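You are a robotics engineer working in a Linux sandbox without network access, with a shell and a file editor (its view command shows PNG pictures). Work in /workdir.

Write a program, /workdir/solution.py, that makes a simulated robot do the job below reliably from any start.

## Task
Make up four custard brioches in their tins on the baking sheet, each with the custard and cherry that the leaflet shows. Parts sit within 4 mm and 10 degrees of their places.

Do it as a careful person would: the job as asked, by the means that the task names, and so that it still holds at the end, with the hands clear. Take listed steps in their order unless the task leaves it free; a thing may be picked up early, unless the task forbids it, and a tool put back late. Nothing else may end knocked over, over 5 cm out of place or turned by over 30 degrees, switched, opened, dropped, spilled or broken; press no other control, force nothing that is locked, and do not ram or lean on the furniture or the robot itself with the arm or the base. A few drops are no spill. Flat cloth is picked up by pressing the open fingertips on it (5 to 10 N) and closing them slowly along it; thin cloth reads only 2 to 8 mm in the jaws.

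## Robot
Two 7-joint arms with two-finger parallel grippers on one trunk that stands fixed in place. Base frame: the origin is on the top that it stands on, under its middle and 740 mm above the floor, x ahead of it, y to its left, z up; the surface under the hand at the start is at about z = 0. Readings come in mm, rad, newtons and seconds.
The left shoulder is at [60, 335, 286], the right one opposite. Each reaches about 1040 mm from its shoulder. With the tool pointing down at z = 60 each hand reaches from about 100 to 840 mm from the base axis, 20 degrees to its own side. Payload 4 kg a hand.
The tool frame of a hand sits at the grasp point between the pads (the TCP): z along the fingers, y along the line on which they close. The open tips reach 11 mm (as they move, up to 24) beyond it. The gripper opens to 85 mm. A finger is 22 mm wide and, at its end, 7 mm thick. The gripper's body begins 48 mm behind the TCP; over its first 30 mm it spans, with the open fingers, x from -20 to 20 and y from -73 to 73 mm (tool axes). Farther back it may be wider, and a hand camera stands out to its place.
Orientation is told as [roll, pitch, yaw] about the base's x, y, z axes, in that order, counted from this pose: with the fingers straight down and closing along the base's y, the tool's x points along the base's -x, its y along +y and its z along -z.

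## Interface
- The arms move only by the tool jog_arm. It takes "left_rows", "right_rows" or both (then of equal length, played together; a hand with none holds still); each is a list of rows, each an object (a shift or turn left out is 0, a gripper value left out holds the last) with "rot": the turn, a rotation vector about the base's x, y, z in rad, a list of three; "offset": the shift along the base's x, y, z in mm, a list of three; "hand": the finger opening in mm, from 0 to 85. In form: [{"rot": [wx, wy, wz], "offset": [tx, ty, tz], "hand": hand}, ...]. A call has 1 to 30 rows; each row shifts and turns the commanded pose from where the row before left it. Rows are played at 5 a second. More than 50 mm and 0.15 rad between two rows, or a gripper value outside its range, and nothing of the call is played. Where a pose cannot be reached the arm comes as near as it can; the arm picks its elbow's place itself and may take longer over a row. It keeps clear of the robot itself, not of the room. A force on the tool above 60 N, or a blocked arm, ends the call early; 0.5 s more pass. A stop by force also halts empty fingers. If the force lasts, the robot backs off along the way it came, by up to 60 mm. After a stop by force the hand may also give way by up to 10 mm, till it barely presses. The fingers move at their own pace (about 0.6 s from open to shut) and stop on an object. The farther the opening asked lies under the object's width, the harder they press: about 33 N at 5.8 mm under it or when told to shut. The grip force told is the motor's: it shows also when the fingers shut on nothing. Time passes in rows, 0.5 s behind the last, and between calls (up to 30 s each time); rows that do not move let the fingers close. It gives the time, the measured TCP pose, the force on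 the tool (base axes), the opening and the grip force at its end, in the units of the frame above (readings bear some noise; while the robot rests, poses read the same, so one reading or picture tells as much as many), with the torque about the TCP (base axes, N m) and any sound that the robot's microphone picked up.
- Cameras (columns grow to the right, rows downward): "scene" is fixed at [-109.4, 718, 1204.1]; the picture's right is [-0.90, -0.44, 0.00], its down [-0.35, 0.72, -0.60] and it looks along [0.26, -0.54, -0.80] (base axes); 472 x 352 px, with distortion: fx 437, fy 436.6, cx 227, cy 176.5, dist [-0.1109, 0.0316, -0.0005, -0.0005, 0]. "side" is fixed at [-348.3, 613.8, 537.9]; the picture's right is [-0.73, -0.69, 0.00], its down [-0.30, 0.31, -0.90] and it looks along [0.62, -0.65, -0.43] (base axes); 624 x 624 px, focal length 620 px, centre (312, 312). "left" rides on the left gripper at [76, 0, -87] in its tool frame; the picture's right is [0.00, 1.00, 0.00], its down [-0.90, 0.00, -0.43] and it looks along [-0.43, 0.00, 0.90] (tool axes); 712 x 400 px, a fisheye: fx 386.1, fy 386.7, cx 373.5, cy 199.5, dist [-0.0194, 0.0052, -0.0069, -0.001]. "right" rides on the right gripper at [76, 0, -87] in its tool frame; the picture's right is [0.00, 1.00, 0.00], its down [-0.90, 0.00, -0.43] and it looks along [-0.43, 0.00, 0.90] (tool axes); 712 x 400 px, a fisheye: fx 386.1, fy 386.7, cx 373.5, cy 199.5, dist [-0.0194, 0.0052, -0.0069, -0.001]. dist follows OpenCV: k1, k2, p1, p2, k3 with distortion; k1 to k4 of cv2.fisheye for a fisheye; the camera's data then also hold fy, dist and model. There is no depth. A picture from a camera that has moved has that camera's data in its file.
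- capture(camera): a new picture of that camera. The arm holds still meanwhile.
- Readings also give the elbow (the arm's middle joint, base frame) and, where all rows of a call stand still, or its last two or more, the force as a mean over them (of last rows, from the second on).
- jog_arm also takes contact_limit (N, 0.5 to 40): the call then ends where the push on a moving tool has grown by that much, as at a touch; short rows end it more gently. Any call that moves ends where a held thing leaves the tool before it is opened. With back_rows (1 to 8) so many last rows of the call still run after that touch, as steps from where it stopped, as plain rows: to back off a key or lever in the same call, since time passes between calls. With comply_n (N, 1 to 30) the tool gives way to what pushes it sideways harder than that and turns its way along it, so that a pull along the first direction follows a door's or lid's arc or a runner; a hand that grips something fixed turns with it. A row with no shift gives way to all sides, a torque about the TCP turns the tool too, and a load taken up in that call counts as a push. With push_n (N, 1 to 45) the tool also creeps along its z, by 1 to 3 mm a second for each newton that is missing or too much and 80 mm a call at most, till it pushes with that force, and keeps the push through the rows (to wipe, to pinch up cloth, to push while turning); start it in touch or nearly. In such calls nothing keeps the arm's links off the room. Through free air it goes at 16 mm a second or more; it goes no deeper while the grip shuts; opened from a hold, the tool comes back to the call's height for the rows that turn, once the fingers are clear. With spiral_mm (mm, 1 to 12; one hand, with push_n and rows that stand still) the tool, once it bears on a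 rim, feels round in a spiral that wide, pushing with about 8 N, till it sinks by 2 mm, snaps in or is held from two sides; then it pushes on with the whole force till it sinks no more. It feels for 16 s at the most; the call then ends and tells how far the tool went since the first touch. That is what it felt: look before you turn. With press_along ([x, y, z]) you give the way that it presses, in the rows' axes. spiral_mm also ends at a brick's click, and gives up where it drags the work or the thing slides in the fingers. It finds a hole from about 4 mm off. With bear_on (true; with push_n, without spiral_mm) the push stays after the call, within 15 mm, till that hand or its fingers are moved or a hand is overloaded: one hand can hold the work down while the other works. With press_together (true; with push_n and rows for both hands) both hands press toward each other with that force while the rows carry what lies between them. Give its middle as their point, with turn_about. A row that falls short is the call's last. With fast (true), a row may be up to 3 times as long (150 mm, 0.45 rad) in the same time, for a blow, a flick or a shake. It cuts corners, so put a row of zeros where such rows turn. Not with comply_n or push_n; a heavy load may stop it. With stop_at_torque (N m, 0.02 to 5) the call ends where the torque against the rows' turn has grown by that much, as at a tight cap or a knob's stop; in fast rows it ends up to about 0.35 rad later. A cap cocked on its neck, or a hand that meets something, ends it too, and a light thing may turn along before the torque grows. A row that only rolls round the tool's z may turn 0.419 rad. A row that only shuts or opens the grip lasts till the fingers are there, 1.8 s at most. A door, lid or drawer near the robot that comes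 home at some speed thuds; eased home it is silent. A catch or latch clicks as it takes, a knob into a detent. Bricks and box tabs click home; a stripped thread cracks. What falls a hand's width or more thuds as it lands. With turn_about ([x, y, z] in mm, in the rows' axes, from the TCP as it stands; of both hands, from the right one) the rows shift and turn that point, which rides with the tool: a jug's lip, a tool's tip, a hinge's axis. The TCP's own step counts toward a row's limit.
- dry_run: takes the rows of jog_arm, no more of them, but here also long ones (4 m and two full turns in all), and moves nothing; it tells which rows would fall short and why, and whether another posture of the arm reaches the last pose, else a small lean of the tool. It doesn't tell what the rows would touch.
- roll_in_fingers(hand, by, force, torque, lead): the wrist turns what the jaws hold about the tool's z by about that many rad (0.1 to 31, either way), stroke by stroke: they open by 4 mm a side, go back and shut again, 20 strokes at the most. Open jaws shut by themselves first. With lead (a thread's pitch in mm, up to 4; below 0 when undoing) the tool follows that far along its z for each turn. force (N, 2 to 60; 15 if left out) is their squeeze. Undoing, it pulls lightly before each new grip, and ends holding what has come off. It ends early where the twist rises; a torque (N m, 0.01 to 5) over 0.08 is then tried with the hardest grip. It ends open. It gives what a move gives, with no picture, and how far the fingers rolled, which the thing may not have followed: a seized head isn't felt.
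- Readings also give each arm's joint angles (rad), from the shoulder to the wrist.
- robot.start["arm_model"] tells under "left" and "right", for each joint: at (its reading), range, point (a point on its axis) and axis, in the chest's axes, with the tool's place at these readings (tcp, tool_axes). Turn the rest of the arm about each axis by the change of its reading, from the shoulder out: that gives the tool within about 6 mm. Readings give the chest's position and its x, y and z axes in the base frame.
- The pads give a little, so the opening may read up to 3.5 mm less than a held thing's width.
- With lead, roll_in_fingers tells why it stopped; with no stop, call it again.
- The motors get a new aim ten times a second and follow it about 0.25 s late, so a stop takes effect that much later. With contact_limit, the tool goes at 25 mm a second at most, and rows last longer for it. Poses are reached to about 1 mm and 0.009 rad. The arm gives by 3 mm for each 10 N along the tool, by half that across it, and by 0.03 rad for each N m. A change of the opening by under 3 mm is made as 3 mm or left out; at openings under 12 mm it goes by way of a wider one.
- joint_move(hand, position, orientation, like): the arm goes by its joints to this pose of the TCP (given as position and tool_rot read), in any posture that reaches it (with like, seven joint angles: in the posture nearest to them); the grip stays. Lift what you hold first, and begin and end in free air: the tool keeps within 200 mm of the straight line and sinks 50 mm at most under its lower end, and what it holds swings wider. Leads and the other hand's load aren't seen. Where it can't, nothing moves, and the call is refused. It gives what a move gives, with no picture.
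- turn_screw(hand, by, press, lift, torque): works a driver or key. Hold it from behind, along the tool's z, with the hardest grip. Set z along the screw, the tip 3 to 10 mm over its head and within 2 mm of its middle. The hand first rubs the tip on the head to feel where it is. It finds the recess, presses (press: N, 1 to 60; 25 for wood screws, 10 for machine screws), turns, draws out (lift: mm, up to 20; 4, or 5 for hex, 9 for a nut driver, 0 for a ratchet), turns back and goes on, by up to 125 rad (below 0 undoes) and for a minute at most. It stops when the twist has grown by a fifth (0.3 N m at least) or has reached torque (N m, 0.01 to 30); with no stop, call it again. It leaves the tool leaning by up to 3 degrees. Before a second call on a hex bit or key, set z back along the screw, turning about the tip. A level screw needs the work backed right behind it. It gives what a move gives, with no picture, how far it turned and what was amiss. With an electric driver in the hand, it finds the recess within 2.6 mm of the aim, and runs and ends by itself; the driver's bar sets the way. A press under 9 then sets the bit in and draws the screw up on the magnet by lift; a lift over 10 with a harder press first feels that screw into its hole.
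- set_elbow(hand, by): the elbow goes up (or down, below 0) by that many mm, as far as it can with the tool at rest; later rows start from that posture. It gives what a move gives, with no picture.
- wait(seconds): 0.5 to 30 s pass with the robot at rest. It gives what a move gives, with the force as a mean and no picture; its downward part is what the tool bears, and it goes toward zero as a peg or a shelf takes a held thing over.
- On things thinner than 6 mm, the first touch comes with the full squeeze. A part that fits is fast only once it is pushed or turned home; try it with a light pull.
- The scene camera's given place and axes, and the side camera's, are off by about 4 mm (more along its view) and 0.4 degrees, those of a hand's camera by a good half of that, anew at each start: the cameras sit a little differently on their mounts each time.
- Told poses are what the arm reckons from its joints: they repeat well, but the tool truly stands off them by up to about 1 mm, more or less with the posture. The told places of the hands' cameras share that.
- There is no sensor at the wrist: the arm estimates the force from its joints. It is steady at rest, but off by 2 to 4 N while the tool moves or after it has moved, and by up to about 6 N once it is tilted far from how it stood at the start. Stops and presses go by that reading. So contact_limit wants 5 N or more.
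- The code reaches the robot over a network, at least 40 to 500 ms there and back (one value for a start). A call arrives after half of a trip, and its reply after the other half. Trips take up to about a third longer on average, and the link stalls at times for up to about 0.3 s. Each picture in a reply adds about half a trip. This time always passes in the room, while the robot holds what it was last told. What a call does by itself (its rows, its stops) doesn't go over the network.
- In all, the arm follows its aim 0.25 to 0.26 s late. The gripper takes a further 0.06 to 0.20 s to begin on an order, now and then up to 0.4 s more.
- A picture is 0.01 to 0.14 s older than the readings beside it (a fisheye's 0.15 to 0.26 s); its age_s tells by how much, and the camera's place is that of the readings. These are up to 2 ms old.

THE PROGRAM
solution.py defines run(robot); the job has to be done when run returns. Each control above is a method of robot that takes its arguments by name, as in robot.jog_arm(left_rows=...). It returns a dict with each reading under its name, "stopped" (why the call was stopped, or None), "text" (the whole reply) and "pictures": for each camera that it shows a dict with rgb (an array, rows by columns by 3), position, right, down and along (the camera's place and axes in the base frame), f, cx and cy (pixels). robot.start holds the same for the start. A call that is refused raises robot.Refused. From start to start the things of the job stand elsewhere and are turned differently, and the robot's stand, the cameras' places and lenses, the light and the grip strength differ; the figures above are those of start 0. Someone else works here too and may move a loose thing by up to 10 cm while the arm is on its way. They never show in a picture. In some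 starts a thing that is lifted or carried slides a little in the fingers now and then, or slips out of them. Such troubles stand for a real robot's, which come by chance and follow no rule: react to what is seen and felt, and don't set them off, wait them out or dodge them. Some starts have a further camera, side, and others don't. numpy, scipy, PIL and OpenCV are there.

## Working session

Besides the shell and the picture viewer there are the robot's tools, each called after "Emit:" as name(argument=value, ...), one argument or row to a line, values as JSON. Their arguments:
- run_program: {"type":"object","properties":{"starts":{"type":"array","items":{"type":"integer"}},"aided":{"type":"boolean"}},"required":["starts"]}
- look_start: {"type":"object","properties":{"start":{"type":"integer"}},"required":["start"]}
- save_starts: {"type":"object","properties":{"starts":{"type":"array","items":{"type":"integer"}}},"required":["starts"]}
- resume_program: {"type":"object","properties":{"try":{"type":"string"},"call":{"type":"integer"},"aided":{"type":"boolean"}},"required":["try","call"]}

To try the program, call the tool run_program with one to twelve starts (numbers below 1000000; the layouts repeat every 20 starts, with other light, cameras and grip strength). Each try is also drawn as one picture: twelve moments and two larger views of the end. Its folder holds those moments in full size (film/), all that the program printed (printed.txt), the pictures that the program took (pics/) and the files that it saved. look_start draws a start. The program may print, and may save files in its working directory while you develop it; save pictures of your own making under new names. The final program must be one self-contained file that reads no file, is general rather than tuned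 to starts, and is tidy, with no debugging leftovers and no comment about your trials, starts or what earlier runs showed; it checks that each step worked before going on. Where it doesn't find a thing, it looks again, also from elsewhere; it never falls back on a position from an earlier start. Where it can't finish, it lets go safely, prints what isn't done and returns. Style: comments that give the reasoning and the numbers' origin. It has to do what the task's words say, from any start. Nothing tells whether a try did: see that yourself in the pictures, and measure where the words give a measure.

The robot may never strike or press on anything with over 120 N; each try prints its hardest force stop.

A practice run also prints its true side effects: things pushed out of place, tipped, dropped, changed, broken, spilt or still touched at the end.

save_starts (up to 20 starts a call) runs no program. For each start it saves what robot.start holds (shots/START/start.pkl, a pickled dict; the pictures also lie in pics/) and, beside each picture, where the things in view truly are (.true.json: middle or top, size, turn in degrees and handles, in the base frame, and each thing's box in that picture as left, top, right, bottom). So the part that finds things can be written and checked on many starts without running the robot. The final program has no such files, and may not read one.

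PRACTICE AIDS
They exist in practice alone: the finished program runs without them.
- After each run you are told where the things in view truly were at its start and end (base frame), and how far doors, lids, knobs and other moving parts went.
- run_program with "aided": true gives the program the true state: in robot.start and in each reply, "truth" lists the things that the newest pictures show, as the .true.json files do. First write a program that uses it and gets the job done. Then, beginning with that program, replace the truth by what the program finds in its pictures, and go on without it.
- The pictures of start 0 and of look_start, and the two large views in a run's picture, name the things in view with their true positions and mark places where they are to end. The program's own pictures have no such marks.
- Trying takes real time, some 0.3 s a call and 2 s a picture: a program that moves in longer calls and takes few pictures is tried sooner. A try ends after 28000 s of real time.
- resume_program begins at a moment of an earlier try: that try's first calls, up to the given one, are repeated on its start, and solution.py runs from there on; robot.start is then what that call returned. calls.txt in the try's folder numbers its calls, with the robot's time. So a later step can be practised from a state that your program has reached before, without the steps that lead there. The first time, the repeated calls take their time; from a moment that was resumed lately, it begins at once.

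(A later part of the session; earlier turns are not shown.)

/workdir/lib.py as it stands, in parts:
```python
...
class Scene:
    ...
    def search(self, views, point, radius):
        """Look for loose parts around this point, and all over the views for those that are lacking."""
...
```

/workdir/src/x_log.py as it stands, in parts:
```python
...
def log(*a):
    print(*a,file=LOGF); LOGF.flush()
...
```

```bash
cd /workdir && cat > slips.py <<'EOF'
import glob,re,sys,collections
rows=[]
for d in sorted(sum((glob.glob(f'runs/{r}_start*') for r in sys.argv[1:]),[])):
    L=open(d+'/log.txt').read().split('\n');cur=None
    for i,l in enumerate(L):
        m=re.search(r'close_on (\w+ \w+)@\[(.*?)\] t(\d+) az\S+ s\S+ (\w+) \[(.*?)\] o(\d+)',l)
        if m: cur=dict(run=d[5:],line=i+1,what=m[1],at=m[2],tilt=int(m[3]),pitch=float(m[5].split(',')[-1]),f=[],slip=False,drop=False,err='');rows.append(cur);cur['n']=0;cur['open']=True;continue
        if not cur: continue
        m=re.search(r'firmness -> w(\S+) f(\S+)',l)
        if m and cur['open']: cur['f'].append((float(m[1]),float(m[2])))
        if 'close_on ->' in l or 'STOP' in l and cur['f'] and cur['f'][-1][1]>.9: cur['open']=False
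        if 'DROP' in l: cur['drop']=True
        if 'slipped out' in l: cur['slip']=True
        m=re.search(r'measure_load.*TRUE (\[.*?\]) tilt (\d+) vs (\d+)',l)
        if m and not cur['err']: cur['err']=m[1]+' '+m[2]+'/'+m[3]
if __name__=='__main__':
  C=collections.defaultdict(lambda:[0,0])
  for r in rows:
    if r['drop'] or not r['f']: continue
    k=r['what'].split()[-1]
    w=[x for x in r['f'] if x[1]>.3][-1:] or r['f'][:1]
    key=(k,'lying' if r['tilt']>15 else 'up', ('w<46' if w[0][0]<46 else 'w>=46') if k=='ball' else '')
    C[key][0]+=1;C[key][1]+=r['slip']
    if r['slip'] or (k=='ball' and w[0][0]<45.6): print(r['run'],r['line'],r['what'],r['at'],'t',r['tilt'],'p',r['pitch'],r['f'][:7],'SLIP' if r['slip'] else '',r['err'])
  for k in sorted(C): print(k,C[k])
EOF
python3 slips.py 020 021 022 023 026 | cut -c1-230
```

```text
020_start504 96 dough ball 199.6, 307.0, 32.0 t 0 p 0.0 [(46.8, 0.95), (46.4, 0.05)] SLIP [-0.4, -1.6, 72.5] 0/0
020_start504 151 dough ball 468.9, -463.6, 32.0 t 0 p 0.0 [(46.8, 0.8), (46.8, 0.52), (46.4, 0.78), (46.4, 1.2)] SLIP [53.7, 114.0, 65.7] 0/0
020_start504 169 dough ball 420.7, -379.4, 32.0 t 0 p 0.0 [(47.2, 0.4), (46.4, 0.47), (46.4, 0.58), (46.0, 0.7), (45.6, 0.77), (45.2, 1.18)]  [-1.4, -0.0, 22.5] 1/0
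020_start506 93 dough ball 419.0, 2.8, 32.0 t 0 p 0.0 [(46.8, 0.3), (46.8, 0.42), (46.0, 0.6), (46.4, 0.67), (45.6, 0.85), (45.2, 1.3)]  [-0.8, -0.1, 22.6] 0/0
020_start506 140 dough ball 296.9, -657.4, 32.0 t 0 p 0.0 [(45.2, 1.62)]  [0.5, -0.3, 22.2] 2/0
020_start507 93 dough ball 242.6, -32.1, 32.0 t 0 p 0.0 [(47.2, 0.3), (46.5, 0.33), (46.5, 0.3), (46.0, 0.55), (45.5, 0.85), (45.2, 1.1)]  [-0.7, 0.4, 22.4] 0/0
020_start508 151 dough ball 392.2, 54.2, 32.0 t 0 p 0.0 [(46.5, 0.38), (46.9, 0.4), (46.9, 0.48), (45.8, 0.75), (45.8, 0.73), (44.4, 1.88)]  [-0.9, 0.8, 23.5] 0/0
020_start509 39 silver tin 281.0, 424.3, 18.7 t 25 p 0.45 [(57.5, 16.73)] SLIP [0.2, -0.7, 20.5] 3/0
020_start509 128 dough ball 186.1, -215.3, 32.0 t 0 p 0.0 [(47.2, 0.43), (46.4, 0.7), (46.7, 0.45), (45.9, 0.65), (45.6, 0.73), (45.1, 1.48)]  [-0.4, -0.7, 22.0] 0/0
020_start509 148 dough ball 296.7, 247.8, 32.0 t 0 p 0.0 [(46.7, 0.62), (46.7, 0.77), (44.8, 1.97)]  [-2.1, -0.5, 22.5] 0/0
020_start513 116 dough ball 388.6, -311.3, 33.3 t 65 p -0.45 [(46.7, 0.3), (46.7, 0.23), (46.0, 0.8), (46.5, 0.57), (45.5, 0.62), (44.4, 1.7)]  [-5.6, 0.1, 19.6] 2/5
020_start513 133 dough ball 383.2, -311.3, 32.0 t 0 p 0.0 [(46.5, 0.53), (46.7, 0.57), (46.7, 0.8), (46.0, 0.65), (45.5, 1.27)]  [-1.3, -0.2, 22.5] 0/0
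020_start513 153 dough ball 447.6, 390.4, 21.3 t 63 p 0.6 [(47.1, 0.35), (46.5, 0.33), (46.5, 0.4), (46.7, 0.23), (46.0, 0.4), (45.3, 1.25)]  [2.5, 0.4, 18.8] 8/6
020_start513 169 dough ball 443.5, 287.7, 32.0 t 0 p 0.0 [(47.1, 0.17), (46.5, 0.8), (46.5, 0.38), (44.9, 1.62)]  [-0.0, -0.2, 22.9] 0/0
020_start513 188 dough ball 403.9, -591.3, 21.4 t 65 p 0.6 [(46.5, 0.38), (46.5, 0.4), (46.7, 0.57), (46.0, 0.55), (46.7, 0.15), (45.5, 0.55), (43.7, 2.18)]  [4.4, 0.3, 21.1] 5/5
020_start513 207 dough ball 430.1, -504.8, 32.0 t 0 p 0.0 [(46.5, 0.38), (46.5, 0.25), (46.7, 0.43), (46.0, 0.47), (45.5, 0.45), (45.3, 0.93)]  [-1.0, -0.4, 22.5] 1/0
020_start514 95 dough ball 332.0, -338.0, 32.0 t 0 p 0.0 [(47.4, 0.48), (45.1, 1.82)]  [-0.2, 0.1, 23.0] 1/0
020_start514 109 dough ball 410.3, 440.6, 32.0 t 0 p 0.0 [(46.4, 0.5), (46.4, 0.5), (46.7, 0.78), (46.1, 0.75), (46.1, 0.43), (45.1, 0.97)]  [-0.7, 0.1, 22.3] 1/0
020_start514 143 dough ball 363.4, -335.5, 32.0 t 0 p 0.0 [(47.4, 0.62), (46.4, 0.5), (46.4, 0.62), (46.7, 0.75), (44.2, 2.25)]  [-1.9, 0.1, 22.8] 0/0
020_start518 62 black tin 373.2, 221.6, 24.5 t 0 p 0.0 [(55.9, 16.07)] SLIP [1.4, 1.7, 23.7] 0/0
020_start519 150 dough ball 266.8, 70.6, 32.0 t 0 p 0.0 [(44.5, 3.6)]  [-1.7, -0.5, 22.8] 1/0
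020_start519 176 dough ball 351.0, 310.6, 32.0 t 0 p 0.0 [(47.2, 0.25), (46.4, 0.73), (46.4, 0.47), (46.4, 0.42), (46.1, 0.88), (45.2, 1.5)]  [-1.1, 0.5, 22.9] 0/0
021_start600 134 dough ball 475.7, 275.1, 32.0 t 0 p 0.0 [(46.8, 0.4), (46.8, 0.15), (46.8, 0.6), (45.9, 0.57), (44.5, 1.62)]  [-0.4, 0.5, 23.5] 0/0
021_start601 184 dough ball 378.7, 130.4, 33.4 t 64 p 0.6 [(46.4, 0.45), (46.8, 0.25), (46.8, 0.53), (46.0, 0.65), (46.0, 0.45), (44.4, 2.12)]  [3.6, -0.6, 19.7] 6/5
021_start601 201 dough ball 373.4, 128.1, 32.0 t 0 p 0.0 [(47.2, 0.42), (46.4, 0.55), (46.8, 0.8), (46.0, 0.6), (46.0, 0.55), (44.4, 1.75)]  [-0.6, 0.2, 23.6] 0/0
021_start602 123 dough ball 302.0, -547.3, 32.0 t 0 p 0.0 [(47.2, 0.55), (46.5, 0.72), (46.5, 0.45), (45.9, 0.77), (46.5, 0.47), (44.9, 1.88)]  [-1.5, -0.6, 23.1] 0/0
021_start602 145 dough ball 366.1, 385.6, 21.3 t 63 p 0.6 [(46.5, 0.38), (46.9, 0.28), (46.9, 0.38), (45.9, 0.3), (45.5, 1.1)]  [2.7, -0.4, 18.3] 8/7
021_start603 151 dough ball 324.4, 423.5, 32.0 t 0 p 0.0 [(47.3, 0.38), (46.9, 0.85), (44.9, 1.95)]  [-0.6, 0.1, 22.6] 0/0
021_start603 166 dough ball 451.5, -310.6, 32.0 t 0 p 0.0 [(46.9, 0.8), (45.2, 1.95)]  [-0.3, -0.2, 22.6] 0/0
021_start605 145 dough ball 379.3, -75.4, 48.3 t 62 p -0.15 [(43.2, 3.77)]  [-6.0, -0.3, 23.8] 10/14
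021_start605 158 dough ball 386.8, -254.2, 32.0 t 0 p 0.0 [(46.8, 0.42), (46.8, 0.22), (46.0, 0.45), (46.4, 0.7), (45.6, 0.78), (45.2, 1.0)]  [-2.2, -0.2, 22.9] 0/0
021_start610 81 dough ball 195.8, 196.3, 32.0 t 0 p 0.0 [(47.1, 0.32), (46.5, 0.45), (46.5, 0.58), (47.1, 0.2), (45.6, 0.63), (45.3, 1.3)]  [-0.7, -0.0, 26.4] 4/0
021_start610 118 dough ball 235.3, -539.8, 32.0 t 0 p 0.0 [(46.8, 0.45), (46.8, 0.82), (45.3, 1.78)]  [-1.6, 0.6, 26.5] 0/0
021_start610 177 dough ball 445.7, 46.1, 32.0 t 0 p 0.0 [(46.8, 0.38), (46.8, 0.25), (45.9, 0.53), (46.5, 0.57), (45.6, 0.8), (45.3, 1.1)]  [-0.1, 1.2, 22.5] 1/0
021_start615 95 dough ball 218.2, 214.3, 32.0 t 0 p 0.0 [(46.4, 0.55), (46.8, 0.53), (46.8, 0.5), (46.0, 0.7), (46.0, 0.57), (45.2, 0.8), (44.8, 1.45)]  [0.5, -0.0, 22.9] 0/0
021_start615 131 dough ball 528.0, 313.6, 21.4 t 64 p -0.3 [(47.2, 0.4), (46.4, 0.43), (46.4, 0.6), (46.8, 0.33), (44.8, 2.05)]  [-4.3, 1.5, 18.0] 5/5
021_start615 147 dough ball 443.3, 318.0, 32.0 t 0 p 0.0 [(46.4, 0.32), (46.8, 0.35), (46.8, 0.5), (46.0, 0.6), (45.6, 0.42), (44.8, 1.07)] SLIP [-41.5, 65.9, 73.0] 0/0
021_start615 235 dough ball 400.7, -283.6, 33.5 t 65 p 0.6 [(46.4, 0.78), (46.4, 0.35), (46.8, 0.33), (46.0, 0.67), (45.6, 0.3), (44.8, 1.25)]  [2.6, -0.9, 21.2] 1/5
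021_start615 252 dough ball 406.0, -285.1, 32.0 t 0 p 0.0 [(46.8, 0.2), (47.2, 0.35), (46.0, 0.5), (46.4, 0.65), (45.6, 0.8), (44.8, 1.05)]  [0.1, -0.5, 22.8] 0/0
021_start617 172 dough ball 225.0, -504.9, 32.0 t 0 p 0.15 [(46.7, 0.55), (47.1, 0.68), (46.5, 0.72), (46.5, 0.65), (46.0, 0.62), (44.9, 1.88)]  [-1.7, -0.1, 25.0] 0/0
022_start602 132 dough ball 302.4, -547.1, 32.0 t 0 p 0.0 [(47.2, 0.35), (46.5, 0.6), (46.9, 0.62), (45.9, 0.88), (44.9, 1.48)]  [-0.3, 0.1, 23.8] 0/0
022_start602 178 dough ball 384.7, 321.4, 33.3 t 64 p -0.45 [(46.5, 0.38), (46.9, 0.32), (46.9, 0.17), (46.5, 0.62), (45.5, 0.95)]  [-4.2, 0.1, 18.6] 6/7
022_start603 131 dough ball 464.5, -147.1, 32.0 t 0 p 0.0 [(47.3, 0.88), (45.2, 1.85)]  [-1.1, 0.2, 23.9] 0/0
022_start626 183 dough ball 419.5, 3.0, 32.0 t 0 p 0.0 [(47.2, 0.53), (46.8, 0.4), (46.4, 0.4), (46.4, 0.65), (46.1, 0.88), (45.5, 1.05)]  [-0.4, -0.6, 21.7] 0/0
022_start627 238 dough ball 242.5, -31.9, 32.0 t 0 p 0.0 [(47.3, 0.38), (46.4, 0.43), (46.4, 0.42), (46.0, 0.25), (45.5, 0.85), (45.1, 0.73), (44.4, 1.52)]  [0.2, 0.3, 23.7] 1/0
022_start627 270 dough ball 233.9, -5.9, 32.0 t 0 p 0.0 [(46.4, 0.57), (46.4, 0.5), (46.9, 0.38), (46.0, 0.53), (46.0, 0.57), (45.1, 0.75), (44.9, 1.65)]  [-1.5, 0.5, 22.7] 0/0
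022_start627 301 dough ball 233.9, 8.2, 32.0 t 0 p 0.0 [(46.4, 0.33), (46.9, 0.5), (46.9, 0.25), (46.0, 0.3), (46.0, 0.45), (45.1, 1.25)]  [-0.4, 0.4, 22.8] 0/0
022_start627 331 dough ball 233.6, 7.9, 32.0 t 0 p 0.0 [(47.3, 0.38), (46.4, 0.52), (46.4, 0.67), (45.5, 0.58), (45.5, 0.75), (45.1, 1.23)]  [-0.5, -0.2, 22.7] 1/0
022_start627 371 dough ball 361.6, -462.3, 32.0 t 0 p 0.0 [(46.9, 0.88), (45.5, 1.48)]  [-0.5, 1.2, 22.8] 0/0
022_start628 222 dough ball 338.5, -637.3, 21.3 t 63 p 0.6 [(46.5, 0.32), (46.8, 0.4), (46.8, 0.35), (46.5, 0.55), (45.6, 0.75), (45.1, 1.27)]  [3.9, -0.0, 19.6] 7/5
022_start628 240 dough ball 407.1, 45.1, 32.0 t 0 p 0.0 [(46.8, 0.57), (46.8, 0.3), (46.5, 0.65), (45.9, 0.6), (44.8, 1.55)]  [0.2, 0.1, 23.5] 0/0
022_start629 238 dough ball 186.2, -215.6, 32.0 t 0 p 0.0 [(46.8, 0.48), (47.2, 0.4), (46.4, 0.83), (46.8, 0.23), (45.6, 0.88), (44.9, 1.05)]  [-0.6, 0.4, 21.7] 0/0
022_start629 258 dough ball 297.2, 247.5, 32.0 t 0 p 0.0 [(46.8, 0.33), (46.8, 0.7), (46.4, 0.65), (46.8, 0.3), (45.2, 1.03)]  [-2.2, 0.0, 22.1] 0/0
022_start632 121 dough ball 290.6, 355.5, 32.0 t 0 p 0.15 [(47.4, 0.2), (46.6, 1.05)] SLIP [3.9, 146.2, 74.1] 0/0
022_start632 142 dough ball 297.8, 249.6, 32.0 t 0 p 0.0 [(47.4, 0.28), (46.2, 0.75), (46.6, 0.6), (45.9, 0.82), (45.5, 1.35)]  [-0.9, 0.1, 22.3] 0/0
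022_start632 159 dough ball 369.4, -401.5, 32.0 t 0 p 0.0 [(46.6, 0.33), (46.6, 0.33), (45.9, 0.2), (45.9, 0.45), (45.5, 0.83), (44.0, 1.83)]  [-2.6, -0.4, 23.4] 0/0
022_start632 191 dough ball 226.3, -431.0, 32.0 t 0 p 0.15 [(46.6, 0.88), (46.6, 0.98)] SLIP [-9.0, -1.7, 71.5] 0/0
022_start633 153 dough ball 295.9, -49.0, 43.0 t 0 p 0.0 [(44.3, 5.75)]  [-1.4, 0.0, 24.2] 1/0
022_start633 169 dough ball 150.5, -288.1, 21.3 t 62 p 0.6 [(46.5, 0.15), (46.8, 0.62), (47.1, 0.85), (46.5, 0.82), (45.6, 0.8), (45.3, 1.33)]  [-5.6, -0.1, 13.5] 97/94
022_start633 198 dough ball 399.4, -310.7, 33.3 t 62 p -0.15 [(47.1, 0.57), (46.5, 0.4), (46.5, 0.52), (45.9, 0.65), (44.3, 3.4)]  [-6.0, 0.4, 17.4] 8/5
022_start633 214 dough ball 387.4, -312.2, 32.0 t 0 p 0.0 [(46.5, 0.35), (46.8, 0.68), (46.8, 0.5), (45.9, 0.23), (45.6, 0.83), (45.3, 1.65)]  [-0.3, -0.1, 20.8] 0/0
022_start633 243 dough ball 386.9, -310.2, 32.0 t 0 p 0.0 [(47.1, 0.62), (46.5, 0.57), (46.5, 0.53), (45.9, 0.72), (45.6, 0.42), (45.3, 1.2)]  [-0.4, -0.6, 22.0] 0/0
022_start633 273 dough ball 386.3, -311.4, 32.0 t 0 p 0.0 [(47.1, 0.53), (46.5, 0.57), (46.5, 0.7), (45.0, 1.32)]  [-0.3, -0.4, 23.3] 0/0
022_start633 299 dough ball 386.1, -311.5, 32.0 t 0 p 0.0 [(46.5, 0.42), (46.8, 0.6), (46.8, 0.55), (45.9, 0.57), (45.6, 0.8), (44.3, 1.55)]  [0.3, -0.5, 23.0] 0/0
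022_start633 373 dough ball 407.7, -591.7, 21.5 t 65 p 0.6 [(46.5, 0.4), (46.8, 0.32), (46.8, 0.6), (45.9, 0.88), (45.9, 0.65), (45.3, 1.25)]  [5.2, -0.3, 20.1] 5/5
022_start633 391 dough ball 430.9, -503.9, 32.0 t 0 p 0.0 [(47.1, 0.38), (46.5, 0.5), (46.8, 0.6), (45.9, 0.75), (45.9, 0.53), (44.3, 1.88)]  [-0.4, -0.3, 23.3] 0/0
023_start602 138 dough ball 302.6, -547.5, 32.0 t 0 p 0.0 [(46.9, 0.37), (47.2, 0.3), (46.5, 0.35), (44.9, 1.73)]  [-0.5, -0.4, 22.1] 0/0
023_start602 181 dough ball 370.2, 317.5, 33.2 t 63 p -0.45 [(47.2, 0.48), (46.5, 0.57), (46.9, 0.55), (45.9, 0.5), (44.9, 1.5)]  [-2.1, 0.1, 18.6] 7/8
023_start602 196 dough ball 371.4, 301.8, 32.0 t 0 p 0.0 [(46.9, 0.4), (46.9, 0.3), (46.5, 0.38), (46.5, 0.28), (45.5, 0.85), (45.2, 1.32)]  [-1.1, 0.0, 22.8] 0/0
023_start627 126 dough ball 242.4, -32.1, 32.0 t 0 p 0.0 [(47.3, 0.3), (46.4, 0.62), (46.4, 0.35), (46.0, 0.62), (45.5, 0.38), (45.1, 1.05)]  [-1.2, 0.6, 22.7] 0/0
023_start627 171 dough ball 304.8, -536.1, 32.0 t 0 p 0.0 [(46.9, 0.42), (46.9, 0.23), (46.4, 0.35), (44.4, 1.2)]  [-1.0, 2.2, 23.6] 0/0
023_start633 143 dough ball 390.9, -311.0, 33.2 t 66 p -0.45 [(46.8, 0.57), (46.8, 0.48), (45.9, 0.7), (46.5, 0.58), (45.6, 0.78), (45.3, 1.5)]  [-3.9, 0.2, 19.0] 5/12
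023_start633 160 dough ball 386.5, -310.0, 32.0 t 0 p 0.0 [(47.1, 0.17), (46.5, 0.22), (46.5, 0.25), (45.9, 0.62), (45.9, 0.53), (45.3, 1.1), (45.3, 0.62)]  [-0.7, -0.5, 22.0] 0/0
023_start633 184 dough ball 446.1, 390.6, 21.4 t 62 p 0.6 [(46.5, 0.17), (46.8, 0.28), (46.8, 0.45), (45.9, 0.68), (45.6, 0.7), (45.3, 1.48)]  [2.0, 0.0, 18.2] 9/7
023_start633 201 dough ball 443.5, 287.4, 32.0 t 0 p 0.0 [(47.1, 0.55), (47.1, 0.25), (46.5, 0.38), (46.5, 0.4), (45.6, 0.58), (45.3, 1.15)]  [-0.7, -0.7, 23.0] 0/0
023_start633 222 dough ball 407.3, -591.8, 21.5 t 65 p 0.6 [(47.1, 0.38), (46.5, 0.58), (46.5, 0.6), (45.0, 1.68)]  [3.7, -0.1, 20.0] 6/6
023_start633 236 dough ball 433.2, -505.0, 32.0 t 0 p 0.0 [(46.8, 0.75), (46.8, 0.28), (46.8, 0.5), (45.9, 0.45), (45.9, 0.3), (44.3, 1.65)]  [0.2, 0.1, 22.3] 0/0
023_start646 94 dough ball 419.6, 2.6, 32.0 t 0 p 0.0 [(47.1, 0.2), (47.1, 0.35), (46.5, 0.68), (44.7, 1.4)]  [-0.7, 0.3, 22.5] 0/0
026_start701 125 dough ball 316.1, 306.7, 32.0 t 0 p 0.0 [(48.0, 0.3), (46.4, 0.35), (47.4, 0.45), (46.4, 0.68), (45.4, 0.93)]  [-1.6, 0.5, 22.2] 0/0
026_start708 48 black tin 454.0, 265.1, 24.5 t 0 p 0.0 [(56.4, 18.25)] SLIP [0.6, 1.2, 21.7] 4/0
026_start708 97 black tin 236.1, 56.2, 24.5 t 0 p 0.0 [(55.6, 18.85)] SLIP [60.9, 42.2, 72.5] 0/0
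026_start708 206 dough ball 340.8, -636.4, 21.4 t 63 p 0.6 [(47.2, 0.42), (46.4, 0.43), (46.8, 0.8), (46.0, 0.75), (45.6, 0.33), (45.2, 1.25)] SLIP [-35.6, -7.4, 57.5] 64/51
026_start713 160 dough ball 393.9, -313.8, 33.2 t 65 p -0.45 [(46.5, 0.38), (46.8, 0.35), (46.8, 0.45), (45.9, 0.5), (44.4, 1.58)]  [-3.5, 0.1, 18.2] 5/13
026_start713 176 dough ball 383.4, -311.6, 32.0 t 0 p 0.0 [(46.5, 0.5), (46.8, 0.42), (46.8, 0.65), (45.9, 0.35), (44.4, 1.57)]  [-1.1, 0.2, 26.7] 1/0
026_start713 196 dough ball 446.0, 389.6, 21.4 t 62 p 0.6 [(47.1, 0.08), (46.5, 0.6), (46.5, 0.38), (46.5, 0.38), (45.6, 0.82), (45.3, 1.27)]  [1.6, -0.4, 18.3] 8/6
026_start713 234 dough ball 407.5, -589.8, 21.5 t 65 p 0.6 [(46.5, 0.55), (46.5, 0.53), (46.5, 0.4), (45.9, 0.7), (44.4, 1.62)] SLIP [-32.7, 6.6, 89.7] 64/7
026_start713 255 dough ball 441.5, -349.0, 33.2 t 65 p -0.3 [(47.1, 0.33), (46.5, 0.5), (46.5, 0.78), (46.8, 0.88), (44.4, 1.3)]  [-6.6, 1.1, 18.1] 7/5
026_start713 270 dough ball 381.7, -256.3, 32.0 t 0 p 0.0 [(46.5, 0.15), (46.5, 0.25), (46.8, 0.62), (45.9, 0.65), (44.4, 1.95)]  [-1.2, 1.4, 23.3] 1/0
026_start716 56 silver tin 214.0, 412.2, 24.5 t 0 p -0.3 [(57.2, 19.6)] SLIP [-1.3, 47.3, 69.1] 12/0
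026_start716 204 dough ball 322.1, 180.5, 32.0 t 0 p 0.0 [(46.8, 0.45), (46.8, 0.55), (46.5, 0.9), (46.5, 0.78), (45.5, 1.2)]  [-0.2, 0.4, 23.0] 0/0
026_start716 253 dough ball 510.0, 328.8, 21.2 t 64 p 0.3 [(46.5, 0.42), (46.5, 0.28), (46.8, 0.38), (46.0, 0.82), (46.0, 0.62), (45.2, 0.9)]  [5.7, -0.3, 16.7] 6/5
026_start716 270 dough ball 427.0, 334.7, 32.0 t 0 p 0.0 [(47.2, 0.7), (46.5, 0.6), (46.5, 0.3), (46.8, 0.53), (46.0, 0.62), (45.2, 1.3), (45.2, 0.78)] SLIP [-21.3, 46.1, 71.2] 62/0
026_start716 294 dough ball 408.8, 255.1, 33.3 t 63 p -0.45 [(46.8, 0.4), (46.8, 0.25), (46.0, 0.62), (46.5, 0.23), (45.5, 0.72), (44.8, 1.25)]  [-2.3, 0.4, 18.2] 8/4
026_start716 310 dough ball 411.0, 252.7, 32.0 t 0 p 0.0 [(46.8, 0.28), (47.2, 0.7), (46.5, 0.88), (44.5, 1.4)]  [0.3, -0.0, 22.1] 0/0
026_start718 23 silver tin 164.2, 392.5, 24.5 t 0 p 0.3 [(57.5, 18.15)] SLIP [-18.0, 3.6, 70.3] 0/0
026_start718 139 dough ball 317.7, 414.7, 32.0 t 0 p 0.0 [(46.4, 0.38), (46.8, 0.48), (46.8, 0.45), (46.0, 0.9), (45.6, 0.7), (44.3, 2.02)]  [0.2, -0.1, 23.0] 0/0
('ball', 'lying', 'w<46') [26, 2]
('ball', 'lying', 'w>=46') [8, 0]
('ball', 'up', 'w<46') [90, 2]
('ball', 'up', 'w>=46') [83, 4]
('cherry', 'up', '') [161, 0]
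('custard', 'lying', '') [45, 0]
('custard', 'up', '') [165, 0]
('tin', 'lying', '') [30, 1]
('tin', 'up', '') [172, 5]
```

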